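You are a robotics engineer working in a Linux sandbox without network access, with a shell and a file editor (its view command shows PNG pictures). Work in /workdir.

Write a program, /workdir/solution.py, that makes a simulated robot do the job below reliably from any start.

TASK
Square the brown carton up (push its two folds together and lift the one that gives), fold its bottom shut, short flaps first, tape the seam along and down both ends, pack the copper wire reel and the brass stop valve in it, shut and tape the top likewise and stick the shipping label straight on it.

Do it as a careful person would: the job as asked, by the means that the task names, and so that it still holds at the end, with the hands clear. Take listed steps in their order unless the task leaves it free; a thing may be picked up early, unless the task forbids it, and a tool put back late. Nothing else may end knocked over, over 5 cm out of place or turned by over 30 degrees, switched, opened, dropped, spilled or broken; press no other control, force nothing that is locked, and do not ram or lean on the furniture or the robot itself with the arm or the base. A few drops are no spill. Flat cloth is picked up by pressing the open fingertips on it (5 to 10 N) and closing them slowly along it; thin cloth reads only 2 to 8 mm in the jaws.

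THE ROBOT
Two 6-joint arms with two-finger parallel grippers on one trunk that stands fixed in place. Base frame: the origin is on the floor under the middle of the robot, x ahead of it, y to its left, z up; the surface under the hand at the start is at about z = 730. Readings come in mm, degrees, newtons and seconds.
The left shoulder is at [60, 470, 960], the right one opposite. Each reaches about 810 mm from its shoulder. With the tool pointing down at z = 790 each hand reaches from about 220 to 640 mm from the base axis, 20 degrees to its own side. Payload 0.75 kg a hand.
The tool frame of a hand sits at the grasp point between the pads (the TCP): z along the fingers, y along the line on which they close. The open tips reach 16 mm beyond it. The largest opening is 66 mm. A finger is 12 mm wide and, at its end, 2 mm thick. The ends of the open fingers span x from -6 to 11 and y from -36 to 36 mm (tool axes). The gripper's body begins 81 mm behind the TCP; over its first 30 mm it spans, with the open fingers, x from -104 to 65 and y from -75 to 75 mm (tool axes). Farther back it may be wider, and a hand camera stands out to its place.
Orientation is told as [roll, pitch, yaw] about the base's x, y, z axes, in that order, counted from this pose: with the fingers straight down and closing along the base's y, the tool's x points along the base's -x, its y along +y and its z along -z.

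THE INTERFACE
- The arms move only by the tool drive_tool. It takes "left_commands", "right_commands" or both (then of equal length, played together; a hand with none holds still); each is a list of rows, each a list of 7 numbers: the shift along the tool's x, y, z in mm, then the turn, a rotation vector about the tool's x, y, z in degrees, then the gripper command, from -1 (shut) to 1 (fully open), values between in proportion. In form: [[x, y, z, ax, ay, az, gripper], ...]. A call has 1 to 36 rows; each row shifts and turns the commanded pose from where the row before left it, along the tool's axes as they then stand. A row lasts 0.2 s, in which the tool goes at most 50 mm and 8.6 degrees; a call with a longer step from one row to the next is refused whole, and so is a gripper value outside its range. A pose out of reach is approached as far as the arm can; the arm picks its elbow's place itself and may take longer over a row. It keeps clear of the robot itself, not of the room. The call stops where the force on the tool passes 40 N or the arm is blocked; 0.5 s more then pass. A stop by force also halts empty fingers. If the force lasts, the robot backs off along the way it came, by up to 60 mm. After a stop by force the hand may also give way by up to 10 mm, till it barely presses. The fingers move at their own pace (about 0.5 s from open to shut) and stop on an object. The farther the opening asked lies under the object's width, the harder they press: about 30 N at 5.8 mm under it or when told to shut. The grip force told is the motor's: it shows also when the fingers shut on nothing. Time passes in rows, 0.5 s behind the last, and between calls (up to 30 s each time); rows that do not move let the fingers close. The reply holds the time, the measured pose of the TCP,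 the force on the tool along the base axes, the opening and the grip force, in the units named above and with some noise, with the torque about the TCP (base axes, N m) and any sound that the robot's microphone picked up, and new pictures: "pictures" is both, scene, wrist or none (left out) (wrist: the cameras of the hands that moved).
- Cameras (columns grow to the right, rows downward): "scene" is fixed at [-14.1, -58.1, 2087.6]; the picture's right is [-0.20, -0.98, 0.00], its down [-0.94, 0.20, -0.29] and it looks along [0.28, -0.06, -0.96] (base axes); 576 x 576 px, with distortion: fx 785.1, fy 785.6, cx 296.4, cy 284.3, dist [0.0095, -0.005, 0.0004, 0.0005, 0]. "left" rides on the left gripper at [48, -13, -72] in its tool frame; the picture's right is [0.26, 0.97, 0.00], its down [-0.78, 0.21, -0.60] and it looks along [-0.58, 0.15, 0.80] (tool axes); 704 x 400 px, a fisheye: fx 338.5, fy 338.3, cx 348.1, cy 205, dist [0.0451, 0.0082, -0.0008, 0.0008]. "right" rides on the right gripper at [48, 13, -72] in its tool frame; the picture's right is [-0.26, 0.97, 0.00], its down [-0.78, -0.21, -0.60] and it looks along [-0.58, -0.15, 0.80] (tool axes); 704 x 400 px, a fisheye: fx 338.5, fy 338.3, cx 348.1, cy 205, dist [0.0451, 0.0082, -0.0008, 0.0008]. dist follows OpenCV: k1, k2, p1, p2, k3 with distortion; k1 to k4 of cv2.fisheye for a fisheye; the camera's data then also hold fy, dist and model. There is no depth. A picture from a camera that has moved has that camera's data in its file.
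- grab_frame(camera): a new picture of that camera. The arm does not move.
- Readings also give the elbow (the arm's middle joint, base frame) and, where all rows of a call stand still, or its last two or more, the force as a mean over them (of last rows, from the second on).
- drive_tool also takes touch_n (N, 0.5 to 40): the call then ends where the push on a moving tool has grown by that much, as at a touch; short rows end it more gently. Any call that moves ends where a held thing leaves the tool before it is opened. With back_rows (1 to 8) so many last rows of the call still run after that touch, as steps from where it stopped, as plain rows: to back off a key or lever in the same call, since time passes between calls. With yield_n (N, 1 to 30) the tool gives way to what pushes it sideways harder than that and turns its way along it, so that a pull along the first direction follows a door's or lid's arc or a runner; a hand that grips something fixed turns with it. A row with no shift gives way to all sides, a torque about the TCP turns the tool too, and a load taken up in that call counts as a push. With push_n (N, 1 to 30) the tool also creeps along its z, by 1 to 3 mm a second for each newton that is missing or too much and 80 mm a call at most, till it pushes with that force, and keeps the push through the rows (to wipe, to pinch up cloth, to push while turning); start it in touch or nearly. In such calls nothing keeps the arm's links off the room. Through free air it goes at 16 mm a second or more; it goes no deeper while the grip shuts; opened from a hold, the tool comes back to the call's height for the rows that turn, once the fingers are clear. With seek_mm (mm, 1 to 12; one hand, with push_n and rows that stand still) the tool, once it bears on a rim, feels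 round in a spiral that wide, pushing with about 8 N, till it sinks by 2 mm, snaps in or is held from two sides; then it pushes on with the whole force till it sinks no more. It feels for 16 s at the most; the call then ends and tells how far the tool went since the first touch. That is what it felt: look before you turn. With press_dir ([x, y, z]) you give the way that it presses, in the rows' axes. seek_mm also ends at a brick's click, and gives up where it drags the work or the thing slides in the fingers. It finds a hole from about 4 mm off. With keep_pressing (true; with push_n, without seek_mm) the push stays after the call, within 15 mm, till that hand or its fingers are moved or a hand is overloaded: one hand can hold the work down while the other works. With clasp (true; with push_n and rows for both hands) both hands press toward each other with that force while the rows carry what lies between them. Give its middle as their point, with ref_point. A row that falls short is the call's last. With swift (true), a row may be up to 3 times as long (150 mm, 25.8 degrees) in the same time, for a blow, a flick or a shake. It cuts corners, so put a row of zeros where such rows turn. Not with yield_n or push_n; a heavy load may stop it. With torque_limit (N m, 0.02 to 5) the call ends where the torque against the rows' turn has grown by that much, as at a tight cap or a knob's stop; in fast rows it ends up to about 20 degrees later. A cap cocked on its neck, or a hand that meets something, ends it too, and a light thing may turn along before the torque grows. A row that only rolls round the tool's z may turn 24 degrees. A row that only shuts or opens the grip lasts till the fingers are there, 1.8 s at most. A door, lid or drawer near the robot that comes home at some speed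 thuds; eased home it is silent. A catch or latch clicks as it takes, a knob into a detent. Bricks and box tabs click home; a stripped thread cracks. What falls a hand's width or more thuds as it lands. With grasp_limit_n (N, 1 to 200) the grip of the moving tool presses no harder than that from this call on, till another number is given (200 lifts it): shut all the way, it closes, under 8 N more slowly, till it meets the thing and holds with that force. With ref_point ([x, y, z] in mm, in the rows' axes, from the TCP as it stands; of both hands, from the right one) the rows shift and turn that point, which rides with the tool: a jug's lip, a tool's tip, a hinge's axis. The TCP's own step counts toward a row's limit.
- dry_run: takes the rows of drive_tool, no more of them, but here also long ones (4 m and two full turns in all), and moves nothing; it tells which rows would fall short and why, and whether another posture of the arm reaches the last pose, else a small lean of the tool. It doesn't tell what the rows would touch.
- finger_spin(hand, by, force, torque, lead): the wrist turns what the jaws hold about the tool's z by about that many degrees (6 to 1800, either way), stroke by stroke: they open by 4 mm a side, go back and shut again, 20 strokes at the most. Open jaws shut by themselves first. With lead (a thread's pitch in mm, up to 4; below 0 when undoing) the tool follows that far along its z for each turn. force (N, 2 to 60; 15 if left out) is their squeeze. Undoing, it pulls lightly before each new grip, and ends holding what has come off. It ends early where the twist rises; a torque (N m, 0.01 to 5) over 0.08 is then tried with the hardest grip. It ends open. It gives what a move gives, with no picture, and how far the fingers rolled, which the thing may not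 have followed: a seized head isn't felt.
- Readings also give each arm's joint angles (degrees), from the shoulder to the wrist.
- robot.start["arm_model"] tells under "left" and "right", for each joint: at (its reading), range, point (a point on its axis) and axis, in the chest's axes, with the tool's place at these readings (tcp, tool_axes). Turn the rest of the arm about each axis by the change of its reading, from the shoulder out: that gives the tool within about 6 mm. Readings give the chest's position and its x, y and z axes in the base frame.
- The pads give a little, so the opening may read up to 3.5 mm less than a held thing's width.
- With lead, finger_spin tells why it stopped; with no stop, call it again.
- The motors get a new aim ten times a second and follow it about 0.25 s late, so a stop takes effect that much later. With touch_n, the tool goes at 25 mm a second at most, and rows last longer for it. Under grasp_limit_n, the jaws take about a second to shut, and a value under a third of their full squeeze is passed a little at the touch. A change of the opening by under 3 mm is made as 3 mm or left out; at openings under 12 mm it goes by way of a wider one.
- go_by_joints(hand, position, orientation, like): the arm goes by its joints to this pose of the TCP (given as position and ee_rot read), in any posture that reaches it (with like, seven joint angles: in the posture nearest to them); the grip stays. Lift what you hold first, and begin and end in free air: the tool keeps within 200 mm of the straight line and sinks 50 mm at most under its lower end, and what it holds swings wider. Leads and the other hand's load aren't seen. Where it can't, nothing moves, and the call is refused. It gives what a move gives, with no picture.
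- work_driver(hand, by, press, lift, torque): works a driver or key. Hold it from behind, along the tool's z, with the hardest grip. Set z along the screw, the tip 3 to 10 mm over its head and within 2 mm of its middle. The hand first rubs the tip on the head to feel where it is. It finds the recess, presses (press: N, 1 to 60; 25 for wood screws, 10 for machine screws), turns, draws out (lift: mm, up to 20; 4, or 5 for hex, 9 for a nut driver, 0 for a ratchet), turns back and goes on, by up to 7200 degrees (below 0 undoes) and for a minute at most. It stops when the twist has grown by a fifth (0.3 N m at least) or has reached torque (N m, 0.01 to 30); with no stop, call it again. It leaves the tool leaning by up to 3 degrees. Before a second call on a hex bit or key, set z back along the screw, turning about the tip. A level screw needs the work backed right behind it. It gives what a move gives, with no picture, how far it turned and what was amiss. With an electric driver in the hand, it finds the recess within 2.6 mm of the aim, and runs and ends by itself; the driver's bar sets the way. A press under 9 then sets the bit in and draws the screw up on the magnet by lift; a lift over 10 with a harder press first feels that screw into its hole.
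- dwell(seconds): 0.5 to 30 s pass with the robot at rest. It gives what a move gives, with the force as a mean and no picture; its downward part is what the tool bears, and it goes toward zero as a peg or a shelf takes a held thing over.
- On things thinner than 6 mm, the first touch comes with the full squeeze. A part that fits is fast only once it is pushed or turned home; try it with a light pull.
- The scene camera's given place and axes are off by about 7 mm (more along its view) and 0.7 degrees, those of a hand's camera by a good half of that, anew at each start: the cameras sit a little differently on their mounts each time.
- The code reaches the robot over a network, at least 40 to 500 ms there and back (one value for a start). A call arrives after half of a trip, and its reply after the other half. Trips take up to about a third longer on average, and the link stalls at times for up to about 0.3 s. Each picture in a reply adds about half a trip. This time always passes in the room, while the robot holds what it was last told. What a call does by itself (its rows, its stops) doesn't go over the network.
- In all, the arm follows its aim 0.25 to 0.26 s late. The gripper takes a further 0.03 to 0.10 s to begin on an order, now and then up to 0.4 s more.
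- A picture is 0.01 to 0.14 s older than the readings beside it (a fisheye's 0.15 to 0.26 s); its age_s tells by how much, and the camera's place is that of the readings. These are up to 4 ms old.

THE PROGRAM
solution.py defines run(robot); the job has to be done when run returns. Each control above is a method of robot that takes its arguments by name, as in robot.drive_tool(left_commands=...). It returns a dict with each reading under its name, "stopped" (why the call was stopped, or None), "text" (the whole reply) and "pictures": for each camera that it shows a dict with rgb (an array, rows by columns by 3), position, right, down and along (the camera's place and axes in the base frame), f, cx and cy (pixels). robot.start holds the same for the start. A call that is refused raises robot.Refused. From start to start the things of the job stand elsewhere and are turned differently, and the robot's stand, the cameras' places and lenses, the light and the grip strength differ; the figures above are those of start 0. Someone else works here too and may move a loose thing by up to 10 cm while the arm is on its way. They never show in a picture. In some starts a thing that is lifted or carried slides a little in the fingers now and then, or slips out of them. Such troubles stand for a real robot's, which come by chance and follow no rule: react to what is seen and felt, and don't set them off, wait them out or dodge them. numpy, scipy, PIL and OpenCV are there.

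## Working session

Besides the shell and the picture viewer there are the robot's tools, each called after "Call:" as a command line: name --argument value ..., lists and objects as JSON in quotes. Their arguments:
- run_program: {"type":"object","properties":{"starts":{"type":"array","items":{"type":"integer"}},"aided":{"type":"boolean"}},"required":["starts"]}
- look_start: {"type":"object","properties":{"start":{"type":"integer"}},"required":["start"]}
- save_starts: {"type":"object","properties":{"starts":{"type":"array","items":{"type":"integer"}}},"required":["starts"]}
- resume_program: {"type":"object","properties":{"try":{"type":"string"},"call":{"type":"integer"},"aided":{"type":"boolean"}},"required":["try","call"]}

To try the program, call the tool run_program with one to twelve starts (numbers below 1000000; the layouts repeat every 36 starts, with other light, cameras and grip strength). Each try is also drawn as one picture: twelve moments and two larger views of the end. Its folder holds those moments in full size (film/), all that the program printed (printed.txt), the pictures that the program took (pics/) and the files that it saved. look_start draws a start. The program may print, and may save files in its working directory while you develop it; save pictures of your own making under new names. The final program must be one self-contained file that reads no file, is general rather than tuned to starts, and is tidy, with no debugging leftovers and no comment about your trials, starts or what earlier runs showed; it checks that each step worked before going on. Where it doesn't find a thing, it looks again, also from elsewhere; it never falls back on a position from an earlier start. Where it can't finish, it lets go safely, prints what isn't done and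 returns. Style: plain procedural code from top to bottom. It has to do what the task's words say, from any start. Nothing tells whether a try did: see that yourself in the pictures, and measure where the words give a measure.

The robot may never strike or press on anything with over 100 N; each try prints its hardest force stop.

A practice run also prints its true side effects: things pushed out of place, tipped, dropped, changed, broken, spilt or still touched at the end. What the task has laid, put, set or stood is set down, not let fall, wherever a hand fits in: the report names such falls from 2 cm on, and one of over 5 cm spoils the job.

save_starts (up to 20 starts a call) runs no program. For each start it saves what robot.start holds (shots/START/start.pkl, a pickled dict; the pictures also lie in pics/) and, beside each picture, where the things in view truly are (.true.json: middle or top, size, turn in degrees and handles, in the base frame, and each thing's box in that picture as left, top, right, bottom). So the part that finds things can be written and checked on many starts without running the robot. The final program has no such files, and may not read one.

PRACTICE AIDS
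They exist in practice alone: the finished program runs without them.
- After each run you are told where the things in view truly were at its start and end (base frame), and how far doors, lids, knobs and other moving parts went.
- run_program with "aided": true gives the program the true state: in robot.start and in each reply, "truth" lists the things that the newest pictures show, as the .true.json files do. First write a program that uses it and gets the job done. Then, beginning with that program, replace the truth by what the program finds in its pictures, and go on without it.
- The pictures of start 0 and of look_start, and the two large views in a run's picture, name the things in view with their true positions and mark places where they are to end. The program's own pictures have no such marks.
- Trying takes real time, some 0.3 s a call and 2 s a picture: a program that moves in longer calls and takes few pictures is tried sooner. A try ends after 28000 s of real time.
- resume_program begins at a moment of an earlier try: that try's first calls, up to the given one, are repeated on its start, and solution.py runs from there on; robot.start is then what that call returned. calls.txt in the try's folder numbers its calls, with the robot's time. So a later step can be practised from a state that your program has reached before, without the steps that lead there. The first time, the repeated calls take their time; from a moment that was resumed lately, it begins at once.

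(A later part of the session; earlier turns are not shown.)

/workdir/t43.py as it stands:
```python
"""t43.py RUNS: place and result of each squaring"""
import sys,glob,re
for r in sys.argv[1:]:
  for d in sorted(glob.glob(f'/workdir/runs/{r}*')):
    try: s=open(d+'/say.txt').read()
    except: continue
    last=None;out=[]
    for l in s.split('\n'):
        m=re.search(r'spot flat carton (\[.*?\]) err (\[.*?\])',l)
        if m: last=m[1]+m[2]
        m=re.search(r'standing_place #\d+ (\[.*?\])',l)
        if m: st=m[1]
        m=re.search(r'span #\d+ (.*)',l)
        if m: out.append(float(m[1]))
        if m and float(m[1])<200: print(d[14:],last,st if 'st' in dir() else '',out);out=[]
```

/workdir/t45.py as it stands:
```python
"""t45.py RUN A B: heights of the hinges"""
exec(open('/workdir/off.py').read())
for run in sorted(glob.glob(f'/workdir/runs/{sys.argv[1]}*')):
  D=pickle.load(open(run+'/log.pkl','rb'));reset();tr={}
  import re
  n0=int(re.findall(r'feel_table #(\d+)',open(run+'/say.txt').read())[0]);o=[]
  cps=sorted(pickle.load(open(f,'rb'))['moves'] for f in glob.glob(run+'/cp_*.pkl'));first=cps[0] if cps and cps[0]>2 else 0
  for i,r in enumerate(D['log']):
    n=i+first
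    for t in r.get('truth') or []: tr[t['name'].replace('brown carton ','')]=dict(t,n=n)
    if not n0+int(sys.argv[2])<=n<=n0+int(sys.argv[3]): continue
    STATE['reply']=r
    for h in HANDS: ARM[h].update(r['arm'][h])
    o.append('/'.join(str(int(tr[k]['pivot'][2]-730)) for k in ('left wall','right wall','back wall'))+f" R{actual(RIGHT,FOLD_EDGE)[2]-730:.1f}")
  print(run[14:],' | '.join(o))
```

Call:
run_program --starts '[13,15,17,12,9]' --aided true

```text
start 13: the program ran to its end; ended at 175 s after 69 calls; force stops 0; side effects: none; picture: runs/100_start13/film.png
truly, at the start (base frame, mm): brown carton middle [408.0, -43.0, 732.0], turned -94.0 degrees; copper wire reel middle [331.0, 189.0, 749.0], turned -27.0 degrees; brown carton inside top [363.0, -40.0, 808.0], turned -94.0 degrees; brass stop valve middle [443.0, 182.0, 750.0], turned -67.0 degrees; shipping label middle [548.0, 258.0, 805.0], turned -122.0 degrees; brown carton front bottom flap middle [319.0, -37.0, 732.0], turned to 0.0 degrees (shut 90.0, open 0.0); brown carton left bottom flap middle [326.0, -2.0, 738.0], turned to 0.0 degrees (shut 90.0, open 0.0); terminal block middle [407.0, 383.0, 748.0], turned -90.0 degrees; brown carton back bottom flap middle [308.0, -186.0, 741.0], turned to 0.0 degrees (shut 90.0, open 0.0); label feeder middle [570.0, 245.0, 767.0], turned -122.0 degrees; brown carton left wall middle [410.0, -8.0, 738.0], turned to 2.0 degrees (shut 90.0, open 0.0); brown carton back wall middle [396.0, -193.0, 741.0], turned to 178.0 degrees (shut 90.0, open 0.0); shaft cap middle [469.0, 425.0, 746.0], turned -90.0 degrees; terminal cover middle [531.0, 386.0, 751.0], turned -90.0 degrees; thumb nut middle [407.0, 480.0, 747.0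], turned 90.0 degrees; brown carton left top flap middle [495.0, -15.0, 738.0], turned to 0.0 degrees (shut 90.0, open 0.0)
truly, at the end (base frame, mm): brown carton middle [350.0, -58.0, 856.0], turned -154.0 degrees; copper wire reel middle [331.0, 189.0, 749.0], turned -27.0 degrees; brown carton inside top [383.0, -127.0, 901.0], turned -154.0 degrees; brass stop valve middle [443.0, 182.0, 750.0], turned -67.0 degrees; shipping label middle [548.0, 258.0, 805.0], turned -122.0 degrees; brown carton front bottom flap middle [350.0, -58.0, 945.0], turned to 0.0 degrees (shut 90.0, open 0.0); brown carton right bottom flap middle [294.0, -169.0, 941.0], turned to -0.0 degrees (shut 90.0, open 0.0); brown carton back bottom flap middle [439.0, -183.0, 945.0], turned to 0.0 degrees (shut 90.0, open 0.0); brown carton left bottom flap middle [495.0, -72.0, 941.0], turned to 0.0 degrees (shut 90.0, open 0.0); brown carton right wall middle [294.0, -169.0, 856.0], turned to 100.0 degrees (shut 90.0, open 0.0); brown carton back wall middle [439.0, -183.0, 856.0], turned to 80.0 degrees (shut 90.0, open 0.0); brown carton left wall middle [495.0, -72.0, 856.0], turned to 100.0 degrees (shut 90.0, open 0.0); brown carton right top flap middle [294.0, -169.0, 772.0], turned to 0.3 degrees (shut 90.0, open 0.0); brown carton front top flap middle [350.0, -58.0, 768.0], turned to 0.6 degrees (shut 90.0, open 0.0); brown carton back top flap middle [439.0, -183.0, 768.0], turned to 0.1 degrees (shut 90.0, open 0.0); brown carton left top flap middle [495.0, -72.0, 772.0], turned to 0.0 degrees (shut 90.0, open 0.0)
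truly, parts that move: brown carton front bottom flap turns from 90 (shut) to 0 (open) degrees: 0 at the start, 0 to 0 on the way, 0 at the end; brown carton left bottom flap turns from 90 (shut) to 0 (open) degrees: 0 at the start, 0 to 0 on the way, 0 at the end; brown carton back bottom flap turns from 90 (shut) to 0 (open) degrees: 0 at the start, 0 to 0 on the way, 0 at the end; brown carton left wall turns from 90 (shut) to 0 (open) degrees: 2 at the start, 2 to 135 on the way, 100 at the end; brown carton back wall turns from 90 (shut) to 0 (open) degrees: 178 at the start, 45 to 178 on the way, 80 at the end; brown carton left top flap turns from 90 (shut) to 0 (open) degrees: 0 at the start, 0 to 0 on the way, 0 at the end; brown carton back top flap turns from 90 (shut) to 0 (open) degrees: 0 at the start, 0 to 0.1 on the way, 0.1 at the end; brown carton front top flap turns from 90 (shut) to 0 (open) degrees: 0 at the start, 0 to 0.6 on the way, 0.6 at the end

start 15: the program ran to its end; ended at 245 s after 86 calls; force stops 0; side effects: none; picture: runs/100_start15/film.png
truly, at the start (base frame, mm): copper wire reel middle [297.0, 229.0, 749.0], turned 164.0 degrees; brown carton inside top [451.0, -60.0, 808.0], turned -90.0 degrees; brass stop valve middle [330.0, 86.0, 750.0], turned -7.0 degrees; shipping label middle [555.0, 148.0, 805.0], turned -78.0 degrees; brown carton back bottom flap middle [407.0, -210.0, 741.0], turned to 0.0 degrees (shut 90.0, open 0.0); brown carton front bottom flap middle [407.0, -60.0, 732.0], turned to 0.0 degrees (shut 90.0, open 0.0); brown carton left bottom flap middle [411.0, -25.0, 738.0], turned to 0.0 degrees (shut 90.0, open 0.0); brown carton back wall middle [495.0, -210.0,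 741.0], turned to 178.0 degrees (shut 90.0, open 0.0); brown carton left wall middle [496.0, -25.0, 738.0], turned to 2.0 degrees (shut 90.0, open 0.0); terminal block middle [357.0, 333.0, 748.0], turned -90.0 degrees; brown carton back top flap middle [584.0, -210.0, 741.0], turned to 0.0 degrees (shut 90.0, open 0.0); brown carton front top flap middle [585.0, -60.0, 732.0], turned to 0.0 degrees (shut 90.0, open 0.0); brown carton left top flap middle [581.0, -25.0, 738.0], turned to 0.0 degrees (shut 90.0, open 0.0); terminal cover middle [481.0, 336.0, 751.0], turned -90.0 degrees; shaft cap middle [419.0, 375.0, 746.0], turned -90.0 degrees; label feeder middle [580.0, 154.0, 767.0], turned -78.0 degrees
truly, at the end (base frame, mm): brown carton middle [335.0, -62.0, 856.0], turned -155.0 degrees; copper wire reel middle [297.0, 229.0, 749.0], turned 164.0 degrees; brown carton inside top [367.0, -132.0, 901.0], turned -155.0 degrees; brass stop valve middle [330.0, 86.0, 750.0], turned -7.0 degrees; shipping label middle [555.0, 148.0, 805.0], turned -78.0 degrees; brown carton front bottom flap middle [335.0, -62.0, 945.0], turned to 0.1 degrees (shut 90.0, open 0.0); brown carton right bottom flap middle [278.0, -173.0, 941.0], turned to 0.0 degrees (shut 90.0, open 0.0); brown carton back bottom flap middle [423.0, -188.0, 945.0], turned to 0.0 degrees (shut 90.0, open 0.0); brown carton left bottom flap middle [480.0, -78.0, 941.0], turned to 0.0 degrees (shut 90.0, open 0.0); brown carton right wall middle [278.0, -173.0, 856.0], turned to 100.0 degrees (shut 90.0, open 0.0); brown carton back wall middle [423.0, -188.0, 856.0], turned to 80.0 degrees (shut 90.0, open 0.0); brown carton left wall middle [480.0, -78.0, 856.0], turned to 100.0 degrees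 (shut 90.0, open 0.0); brown carton right top flap middle [278.0, -173.0, 772.0], turned to 0.0 degrees (shut 90.0, open 0.0); brown carton front top flap middle [335.0, -62.0, 768.0], turned to 0.3 degrees (shut 90.0, open 0.0); brown carton back top flap middle [423.0, -188.0, 768.0], turned to 0.0 degrees (shut 90.0, open 0.0); brown carton left top flap middle [480.0, -78.0, 772.0], turned to 0.0 degrees (shut 90.0, open 0.0)
truly, parts that move: brown carton back bottom flap turns from 90 (shut) to 0 (open) degrees: 0 at the start, 0 to 0 on the way, 0 at the end; brown carton front bottom flap turns from 90 (shut) to 0 (open) degrees: 0 at the start, 0 to 0.1 on the way, 0.1 at the end; brown carton left bottom flap turns from 90 (shut) to 0 (open) degrees: 0 at the start, 0 to 0 on the way, 0 at the end; brown carton back wall turns from 90 (shut) to 0 (open) degrees: 178 at the start, 45 to 178 on the way, 80 at the end; brown carton left wall turns from 90 (shut) to 0 (open) degrees: 2 at the start, 2 to 135 on the way, 100 at the end; brown carton back top flap turns from 90 (shut) to 0 (open) degrees: 0 at the start, 0 to 0 on the way, 0 at the end; brown carton front top flap turns from 90 (shut) to 0 (open) degrees: 0 at the start, 0 to 0.3 on the way, 0.3 at the end; brown carton left top flap turns from 90 (shut) to 0 (open) degrees: 0 at the start, 0 to 0 on the way, 0 at the end

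start 17: the program ran to its end; ended at 192 s after 83 calls; force stops 0; side effects: none; picture: runs/100_start17/film.png
truly, at the start (base frame, mm): brown carton middle [470.0, -80.0, 732.0], turned -90.0 degrees; copper wire reel middle [327.0, 241.0, 749.0], turned -43.0 degrees; brown carton inside top [425.0, -80.0, 808.0], turned -90.0 degrees; brass stop valve middle [321.0, 79.0, 750.0], turned 32.0 degrees; shipping label middle [565.0, 155.0, 805.0], turned -90.0 degrees; brown carton front bottom flap middle [381.0, -80.0, 732.0], turned to 0.0 degrees (shut 90.0, open 0.0); brown carton left bottom flap middle [385.0, -45.0, 738.0], turned to 0.0 degrees (shut 90.0, open 0.0); brown carton back bottom flap middle [381.0, -230.0, 741.0], turned to 0.0 degrees (shut 90.0, open 0.0); brown carton left wall middle [470.0, -45.0, 738.0], turned to 2.0 degrees (shut 90.0, open 0.0); brown carton back wall middle [470.0, -230.0, 741.0], turned to 178.0 degrees (shut 90.0, open 0.0); terminal block middle [407.0, 333.0, 748.0], turned -90.0 degrees; brown carton left top flap middle [555.0, -45.0, 738.0], turned to 0.0 degrees (shut 90.0, open 0.0); brown carton front top flap middle [559.0, -80.0, 732.0], turned to 0.0 degrees (shut 90.0, open 0.0); shaft cap middle [469.0, 375.0, 746.0], turned -90.0 degrees; terminal cover middle [531.0, 336.0, 751.0], turned -90.0 degrees; label feeder middle [591.0, 155.0, 767.0], turned -90.0 degrees
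truly, at the end (base frame, mm): brown carton middle [351.0, -57.0, 856.0], turned -154.0 degrees; copper wire reel middle [327.0, 241.0, 749.0], turned -43.0 degrees; brown carton inside top [384.0, -127.0, 901.0], turned -154.0 degrees; brass stop valve middle [321.0, 79.0, 750.0], turned 32.0 degrees; shipping label middle [565.0, 155.0, 805.0], turned -90.0 degrees; brown carton front bottom flap middle [351.0, -58.0, 945.0], turned to 0.1 degrees (shut 90.0, open 0.0); brown carton right bottom flap middle [295.0, -169.0, 941.0], turned to 0.1 degrees (shut 90.0, open 0.0); brown carton back bottom flap middle [440.0, -183.0, 945.0], turned to 0.0 degrees (shut 90.0, open 0.0); brown carton left bottom flap middle [496.0, -72.0, 941.0], turned to 0.0 degrees (shut 90.0, open 0.0); brown carton right wall middle [295.0, -169.0, 856.0], turned to 99.9 degrees (shut 90.0, open 0.0); brown carton back wall middle [440.0, -183.0, 856.0], turned to 80.1 degrees (shut 90.0, open 0.0); brown carton left wall middle [496.0, -72.0, 856.0], turned to 99.9 degrees (shut 90.0, open 0.0); brown carton right top flap middle [295.0, -169.0, 772.0], turned to 0.1 degrees (shut 90.0, open 0.0); brown carton front top flap middle [351.0, -58.0, 768.0], turned to 0.2 degrees (shut 90.0, open 0.0); brown carton back top flap middle [440.0, -183.0, 768.0], turned to 0.0 degrees (shut 90.0, open 0.0); brown carton left top flap middle [496.0, -72.0, 772.0], turned to 0.0 degrees (shut 90.0, open 0.0)
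truly, parts that move: brown carton front bottom flap turns from 90 (shut) to 0 (open) degrees: 0 at the start, 0 to 0.1 on the way, 0.1 at the end; brown carton left bottom flap turns from 90 (shut) to 0 (open) degrees: 0 at the start, 0 to 0 on the way, 0 at the end; brown carton back bottom flap turns from 90 (shut) to 0 (open) degrees: 0 at the start, 0 to 0 on the way, 0 at the end; brown carton left wall turns from 90 (shut) to 0 (open) degrees: 2 at the start, 2 to 135 on the way, 99.9 at the end; brown carton back wall turns from 90 (shut) to 0 (open) degrees: 178 at the start, 45 to 178 on the way, 80.1 at the end; brown carton left top flap turns from 90 (shut) to 0 (open) degrees: 0 at the start, 0 to 0 on the way, 0 at the end; brown carton front top flap turns from 90 (shut) to 0 (open) degrees: 0 at the start, 0 to 0.2 on the way, 0.2 at the end; brown carton back top flap turns from 90 (shut) to 0 (open) degrees: 0 at the start, 0 to 0 on the way, 0 at the end

start 12: the program ran to its end; ended at 223 s after 82 calls; force stops 0; side effects: none; picture: runs/100_start12/film.png
truly, at the start (base frame, mm): brown carton middle [352.0, -12.0, 732.0], turned -73.0 degrees; copper wire reel middle [316.0, 343.0, 749.0], turned -80.0 degrees; brown carton inside top [310.0, -25.0, 808.0], turned -73.0 degrees; brass stop valve middle [311.0, 241.0, 750.0], turned -148.0 degrees; shipping label middle [479.0, 286.0, 805.0], turned -121.0 degrees; brown carton front bottom flap middle [267.0, -38.0, 732.0], turned to 0.0 degrees (shut 90.0, open 0.0); brown carton left bottom flap middle [261.0, -3.0, 738.0], turned to 0.0 degrees (shut 90.0, open 0.0); brown carton left wall middle [342.0, 22.0, 738.0], turned to 2.0 degrees (shut 90.0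, open 0.0); brown carton back bottom flap middle [310.0, -181.0, 741.0], turned to 0.0 degrees (shut 90.0, open 0.0); brown carton back wall middle [396.0, -156.0, 741.0], turned to 178.0 degrees (shut 90.0, open 0.0); brown carton left top flap middle [424.0, 46.0, 738.0], turned to 0.0 degrees (shut 90.0, open 0.0); brown carton front top flap middle [437.0, 13.0, 732.0], turned to 0.0 degrees (shut 90.0, open 0.0); brown carton back top flap middle [481.0, -130.0, 741.0], turned to 0.0 degrees (shut 90.0, open 0.0); label feeder middle [501.0, 272.0, 767.0], turned -121.0 degrees; terminal block middle [357.0, 433.0, 748.0], turned -90.0 degrees; red tape gun middle [437.0, -321.0, 759.0], turned -3.0 degrees
truly, at the end (base frame, mm): brown carton middle [353.0, -61.0, 856.0], turned -154.0 degrees; copper wire reel middle [316.0, 343.0, 749.0], turned -80.0 degrees; brown carton inside top [386.0, -130.0, 901.0], turned -154.0 degrees; brass stop valve middle [311.0, 241.0, 750.0], turned -148.0 degrees; shipping label middle [479.0, 286.0, 805.0], turned -121.0 degrees; brown carton front bottom flap middle [353.0, -61.0, 945.0], turned to 0.5 degrees (shut 90.0, open 0.0); brown carton right bottom flap middle [297.0, -172.0, 941.0], turned to 0.1 degrees (shut 90.0, open 0.0); brown carton back bottom flap middle [442.0, -186.0, 945.0], turned to 0.0 degrees (shut 90.0, open 0.0); brown carton left bottom flap middle [498.0, -74.0, 941.0], turned to 0.0 degrees (shut 90.0, open 0.0); brown carton right wall middle [297.0, -172.0, 856.0], turned to 99.7 degrees (shut 90.0, open 0.0); brown carton back wall middle [442.0, -186.0, 856.0], turned to 80.3 degrees (shut 90.0, open 0.0); brown carton left wall middle [498.0, -74.0, 856.0], turned to 99.7 degrees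 (shut 90.0, open 0.0); brown carton right top flap middle [297.0, -172.0, 772.0], turned to 0.0 degrees (shut 90.0, open 0.0); brown carton front top flap middle [353.0, -61.0, 768.0], turned to 0.1 degrees (shut 90.0, open 0.0); brown carton back top flap middle [442.0, -186.0, 768.0], turned to 0.0 degrees (shut 90.0, open 0.0); brown carton left top flap middle [498.0, -74.0, 772.0], turned to 0.0 degrees (shut 90.0, open 0.0)
truly, parts that move: brown carton front bottom flap turns from 90 (shut) to 0 (open) degrees: 0 at the start, 0 to 0.5 on the way, 0.5 at the end; brown carton left bottom flap turns from 90 (shut) to 0 (open) degrees: 0 at the start, 0 to 0 on the way, 0 at the end; brown carton left wall turns from 90 (shut) to 0 (open) degrees: 2 at the start, 2 to 135 on the way, 99.7 at the end; brown carton back bottom flap turns from 90 (shut) to 0 (open) degrees: 0 at the start, 0 to 0 on the way, 0 at the end; brown carton back wall turns from 90 (shut) to 0 (open) degrees: 178 at the start, 45 to 178 on the way, 80.3 at the end; brown carton left top flap turns from 90 (shut) to 0 (open) degrees: 0 at the start, 0 to 0 on the way, 0 at the end; brown carton front top flap turns from 90 (shut) to 0 (open) degrees: 0 at the start, 0 to 0.1 on the way, 0.1 at the end; brown carton back top flap turns from 90 (shut) to 0 (open) degrees: 0 at the start, 0 to 0 on the way, 0 at the end

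start 9: the program ran to its end; ended at 234 s after 107 calls; force stops 0; side effects: none; picture: runs/100_start9/film.png
truly, at the start (base frame, mm): copper wire reel middle [426.0, 228.0, 749.0], turned 5.0 degrees; brown carton inside top [391.0, -46.0, 808.0], turned -102.0 degrees; brass stop valve middle [396.0, 148.0, 750.0], turned -146.0 degrees; shipping label middle [581.0, 180.0, 805.0], turned -71.0 degrees; brown carton front bottom flap middle [347.0, -36.0, 732.0], turned to 0.0 degrees (shut 90.0, open 0.0); brown carton left bottom flap middle [359.0, -3.0, 738.0], turned to 0.0 degrees (shut 90.0, open 0.0); brown carton back bottom flap middle [315.0, -182.0, 741.0], turned to 0.0 degrees (shut 90.0, open 0.0); brown carton left wall middle [442.0, -21.0, 738.0], turned to 2.0 degrees (shut 90.0, open 0.0); brown carton back wall middle [402.0, -202.0, 741.0], turned to 178.0 degrees (shut 90.0, open 0.0); brown carton left top flap middle [525.0, -39.0, 738.0], turned to 0.0 degrees (shut 90.0, open 0.0); brown carton front top flap middle [521.0, -74.0, 732.0], turned to 0.0 degrees (shut 90.0, open 0.0); brown carton back top flap middle [489.0, -221.0, 741.0], turned to 0.0 degrees (shut 90.0, open 0.0); terminal block middle [407.0, 383.0, 748.0], turned -90.0 degrees; label feeder middle [605.0, 189.0, 767.0], turned -71.0 degrees; terminal cover middle [531.0, 386.0, 751.0], turned -90.0 degrees; shaft cap middle [469.0, 425.0, 746.0], turned -90.0 degrees
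truly, at the end (base frame, mm): brown carton middle [351.0, -61.0, 856.0], turned -155.0 degrees; copper wire reel middle [426.0, 228.0, 749.0], turned 5.0 degrees; brown carton inside top [383.0, -130.0, 901.0], turned -155.0 degrees; brass stop valve middle [396.0, 148.0, 750.0], turned -146.0 degrees; shipping label middle [581.0, 180.0, 805.0], turned -71.0 degrees; brown carton front bottom flap middle [351.0, -61.0, 945.0], turned to 0.4 degrees (shut 90.0, open 0.0); brown carton right bottom flap middle [293.0, -171.0, 941.0], turned to 0.0 degrees (shut 90.0, open 0.0); brown carton back bottom flap middle [438.0, -187.0, 945.0], turned to 0.0 degrees (shut 90.0, open 0.0); brown carton left bottom flap middle [496.0, -77.0, 941.0], turned to 0.0 degrees (shut 90.0, open 0.0); brown carton right wall middle [293.0, -171.0, 856.0], turned to 100.0 degrees (shut 90.0, open 0.0); brown carton back wall middle [438.0, -187.0, 856.0], turned to 80.0 degrees (shut 90.0, open 0.0); brown carton left wall middle [496.0, -77.0, 856.0], turned to 100.0 degrees (shut 90.0, open 0.0); brown carton right top flap middle [293.0, -171.0, 772.0], turned to -0.0 degrees (shut 90.0, open 0.0); brown carton front top flap middle [351.0, -61.0, 768.0], turned to 0.1 degrees (shut 90.0, open 0.0); brown carton back top flap middle [438.0, -187.0, 768.0], turned to 0.0 degrees (shut 90.0, open 0.0); brown carton left top flap middle [496.0, -77.0, 772.0], turned to 0.0 degrees (shut 90.0, open 0.0)
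truly, parts that move: brown carton front bottom flap turns from 90 (shut) to 0 (open) degrees: 0 at the start, 0 to 0.4 on the way, 0.4 at the end; brown carton left bottom flap turns from 90 (shut) to 0 (open) degrees: 0 at the start, 0 to 0 on the way, 0 at the end; brown carton back bottom flap turns from 90 (shut) to 0 (open) degrees: 0 at the start, 0 to 0 on the way, 0 at the end; brown carton left wall turns from 90 (shut) to 0 (open) degrees: 2 at the start, 2 to 135 on the way, 100 at the end; brown carton back wall turns from 90 (shut) to 0 (open) degrees: 178 at the start, 45 to 178 on the way, 80 at the end; brown carton left top flap turns from 90 (shut) to 0 (open) degrees: 0 at the start, 0 to 0 on the way, 0 at the end; brown carton front top flap turns from 90 (shut) to 0 (open) degrees: 0 at the start, 0 to 0.1 on the way, 0.1 at the end; brown carton back top flap turns from 90 (shut) to 0 (open) degrees: 0 at the start, 0 to 0 on the way, 0 at the end
```

```bash
cd /workdir; sed -i "s/o.append(f\"{\[int(tr\[k\]\['pivot'\]\[2\]-730) for k in ('left wall','right wall','back wall') if 'pivot' in tr\[k\]\]} L{actual(LEFT,FOLD_EDGE)\[2\]-730:.0f} R{actual(RIGHT,FOLD_EDGE)\[2\]-730:.0f}\")/o.append('\/'.join(str(int(tr[k]['pivot'][2]-730)) for k in ('left wall','right wall','back wall'))+f\" R{actual(RIGHT,FOLD_EDGE)[2]-730:.1f}\")/; /^print({k/d" t45.py; python3 t45.py 100 1 12; python3 t43.py 100; grep -h "!!\|ERR" runs/100*/say.txt | cut -c1-200
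```

```text
100_start12 9/3/9 R5.5 | 9/3/9 R6.8 | 9/3/9 R7.5 | 9/3/9 R7.5 | 9/3/9 R7.8 | 9/3/9 R7.5 | 9/3/9 R5.0 | 9/3/9 R5.7 | 9/3/9 R7.1 | 9/3/9 R7.5 | 10/3/9 R8.2 | 109/3/100 R99.2
100_start13 9/3/9 R6.8 | 9/3/9 R7.1 | 9/3/9 R7.3 | 9/3/9 R7.7 | 9/3/9 R7.9 | 9/3/9 R6.8 | 9/3/9 R5.9 | 9/3/9 R5.6 | 9/3/9 R6.0 | 9/3/9 R7.9 | 11/4/10 R9.2 | 111/3/102 R101.6
100_start15 9/3/9 R7.8 | 9/3/9 R6.6 | 9/3/9 R6.5 | 9/3/9 R7.8 | 9/3/9 R8.6 | 9/3/9 R6.8 | 9/3/9 R6.5 | 9/3/9 R6.3 | 9/3/9 R7.6 | 10/4/8 R7.8 | 10/4/9 R8.1 | 116/4/104 R103.0
100_start17 9/3/9 R7.9 | 9/3/9 R8.0 | 9/3/9 R6.9 | 9/3/9 R6.6 | 9/3/9 R5.9 | 9/3/9 R6.3 | 9/3/9 R7.0 | 9/3/9 R7.2 | 9/3/9 R6.8 | 10/3/8 R7.3 | 11/4/9 R8.8 | 114/3/102 R101.4
100_start9 9/3/9 R7.8 | 9/3/9 R6.3 | 9/3/9 R6.3 | 9/3/9 R7.7 | 9/3/9 R8.2 | 9/3/9 R7.7 | 9/3/9 R7.2 | 9/3/9 R5.6 | 9/3/9 R6.3 | 10/3/8 R6.9 | 10/4/8 R7.3 | 117/4/106 R106.1
100_start12 [371.  14. -94.][-1.3, -0.8, -0.9] [ 395. -125.   25.] [367.9, 345.1, 161.4]
100_start13 [409. -47. -95.][1.0, -3.7, -0.6] [ 395. -125.   25.] [368.7, 344.3, 163.0]
100_start15 [ 425. -127. -101.][3.5, 3.4, -0.2] [ 380. -125.   25.] [369.1, 342.8, 163.4]
100_start17 [ 416. -114. -103.][1.8, -2.8, -0.2] [ 395. -125.   25.] [369.1, 344.6, 163.8]
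100_start9 [358. -67. -90.][-0.4, 5.1, 0.1] [ 395. -125.   25.] [368.8, 341.1, 162.4]
```

```bash
cd /workdir && ls && wc -l src/*.py && cat mk.py && cat sm.py
```

```text
cam.py
cases.py
col.py
dv.py
e10.py
e11.py
e11b.py
e12.py
e13.py
e14.py
e15.py
e16.py
e17.py
e18.py
e19.py
e2.py
e20.py
e21.py
e22.py
e23.py
e24.py
e25.py
e26.py
e27.py
e28.py
e29.py
e3.py
e30.py
e31.py
e32.py
e33.py
e34.py
e35.py
e36.py
e37.py
e38.py
e39.py
e4.py
e40.py
e41.py
e42.py
e5.py
e6.py
e7.py
e8.py
e9.py
ed.py
explore1.py
fake.py
fake2.py
fliplib.py
gunlib.py
kfit.py
kin.py
last.sh
lay.py
lib0.py
lib1.py
lib2.py
mk.py
mk.sh
mk2.sh
mont.py
off.py
pics
runs
sag.py
sag2.py
sfm.py
shots
sm.py
solution.py
src
src_084
src_094
start0
stiff.py
survey_opt.py
survey_opt2.py
t.py
t1.py
t10.py
t11.py
t12.py
t13.py
t14.py
t15.py
t16.py
t17.py
t18.py
t19.py
t2.py
t20.py
t21.py
t22.py
t23.py
t24.py
t25.py
t26.py
t27.py
t28.py
t29.py
t3.py
t30.py
t31.py
t32.py
t33.py
t34.py
t35.py
t36.py
t37.py
t38.py
t39.py
t4.py
t40.py
t41.py
t42.py
t43.py
t44.py
t45.py
t46.py
t47.py
t5.py
t6.py
t7.py
t8.py
t9.py
tl.py
truths.py
v
x.py
x1.py
x10.py
x2.py
x3.py
x4.py
x5.py
x6.py
x7.py
x8.py
x9.py
   435 src/a_base.py
   189 src/b_camera.py
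   182 src/c_find.py
   510 src/d_plan.py
   111 src/dev.py
   178 src/e_look.py
   498 src/f_job.py
  2103 total
"""mk.py [RUN TAG] [key=value ...] [extra.py ...] -> solution.py (dev build)"""
import sys,glob,base64,zlib,pickle
a=sys.argv[1:];s=''.join(open(f).read() for f in sorted(glob.glob('/workdir/src/[a-z]_*.py')))+open('/workdir/src/dev.py').read()
if a and a[0][:3].isdigit():
    run=sorted(glob.glob(f'/workdir/runs/{a[0]}*'))[0];b=open(f'{run}/cp_{a[1]}.pkl','rb').read();a=a[2:]
    s+=f"DEV['resume'] = {base64.b64encode(zlib.compress(b))!r}\n";print('resume',run[9:],'call',pickle.loads(b)['moves'])
for x in a: s+=f"DEV[{x.split('=')[0]!r}] = {x.split('=')[1]}\n" if '=' in x else open(x).read()
compile(s,'solution.py','exec');open('/workdir/solution.py','w').write(s)
"""sm.py RUN [-v]: short report of all starts of a run"""
import sys,glob,re
for d in sorted(glob.glob(f'/workdir/runs/{sys.argv[1]}*')):
    L=open(d+'/say.txt').read().split('\n');print('#####',d[14:]);step=''
    for k,l in enumerate(L):
        if l.startswith('=='):
            step=l
            if l.split()[1].isdigit(): step_no=l.split()[1]
            continue
        e=re.search(r'err \[([^\]]*)\]',l);v=e and [abs(float(x)) for x in e[1].split(',')];big=e and (max(v[:2])>8.5 or 'reel' not in l and v[2]>(20 if 'valve' in l else 2))
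        if 'held thing left' in l and step_no in '27' or l.startswith('!! moved') and (step_no in '279'): continue
        odd='look_inside' in l and '{}' not in l or 'False' in l or l.startswith(('ERR','FAIL','!!')) or 'stopped' in l or 'reach' in l or 'thud' in l or 'stick_label' in l or 'blocked' in l
        if big or odd or '-v' in sys.argv or any(x.startswith(('ERR','FAIL')) for x in L[k+1:k+3]):
            l=l.replace('np.float64','');print((step+'\n' if step else '')+l[:210]);step=''
    print('   end:',[l for l in L if l.startswith('==')][-1])
```

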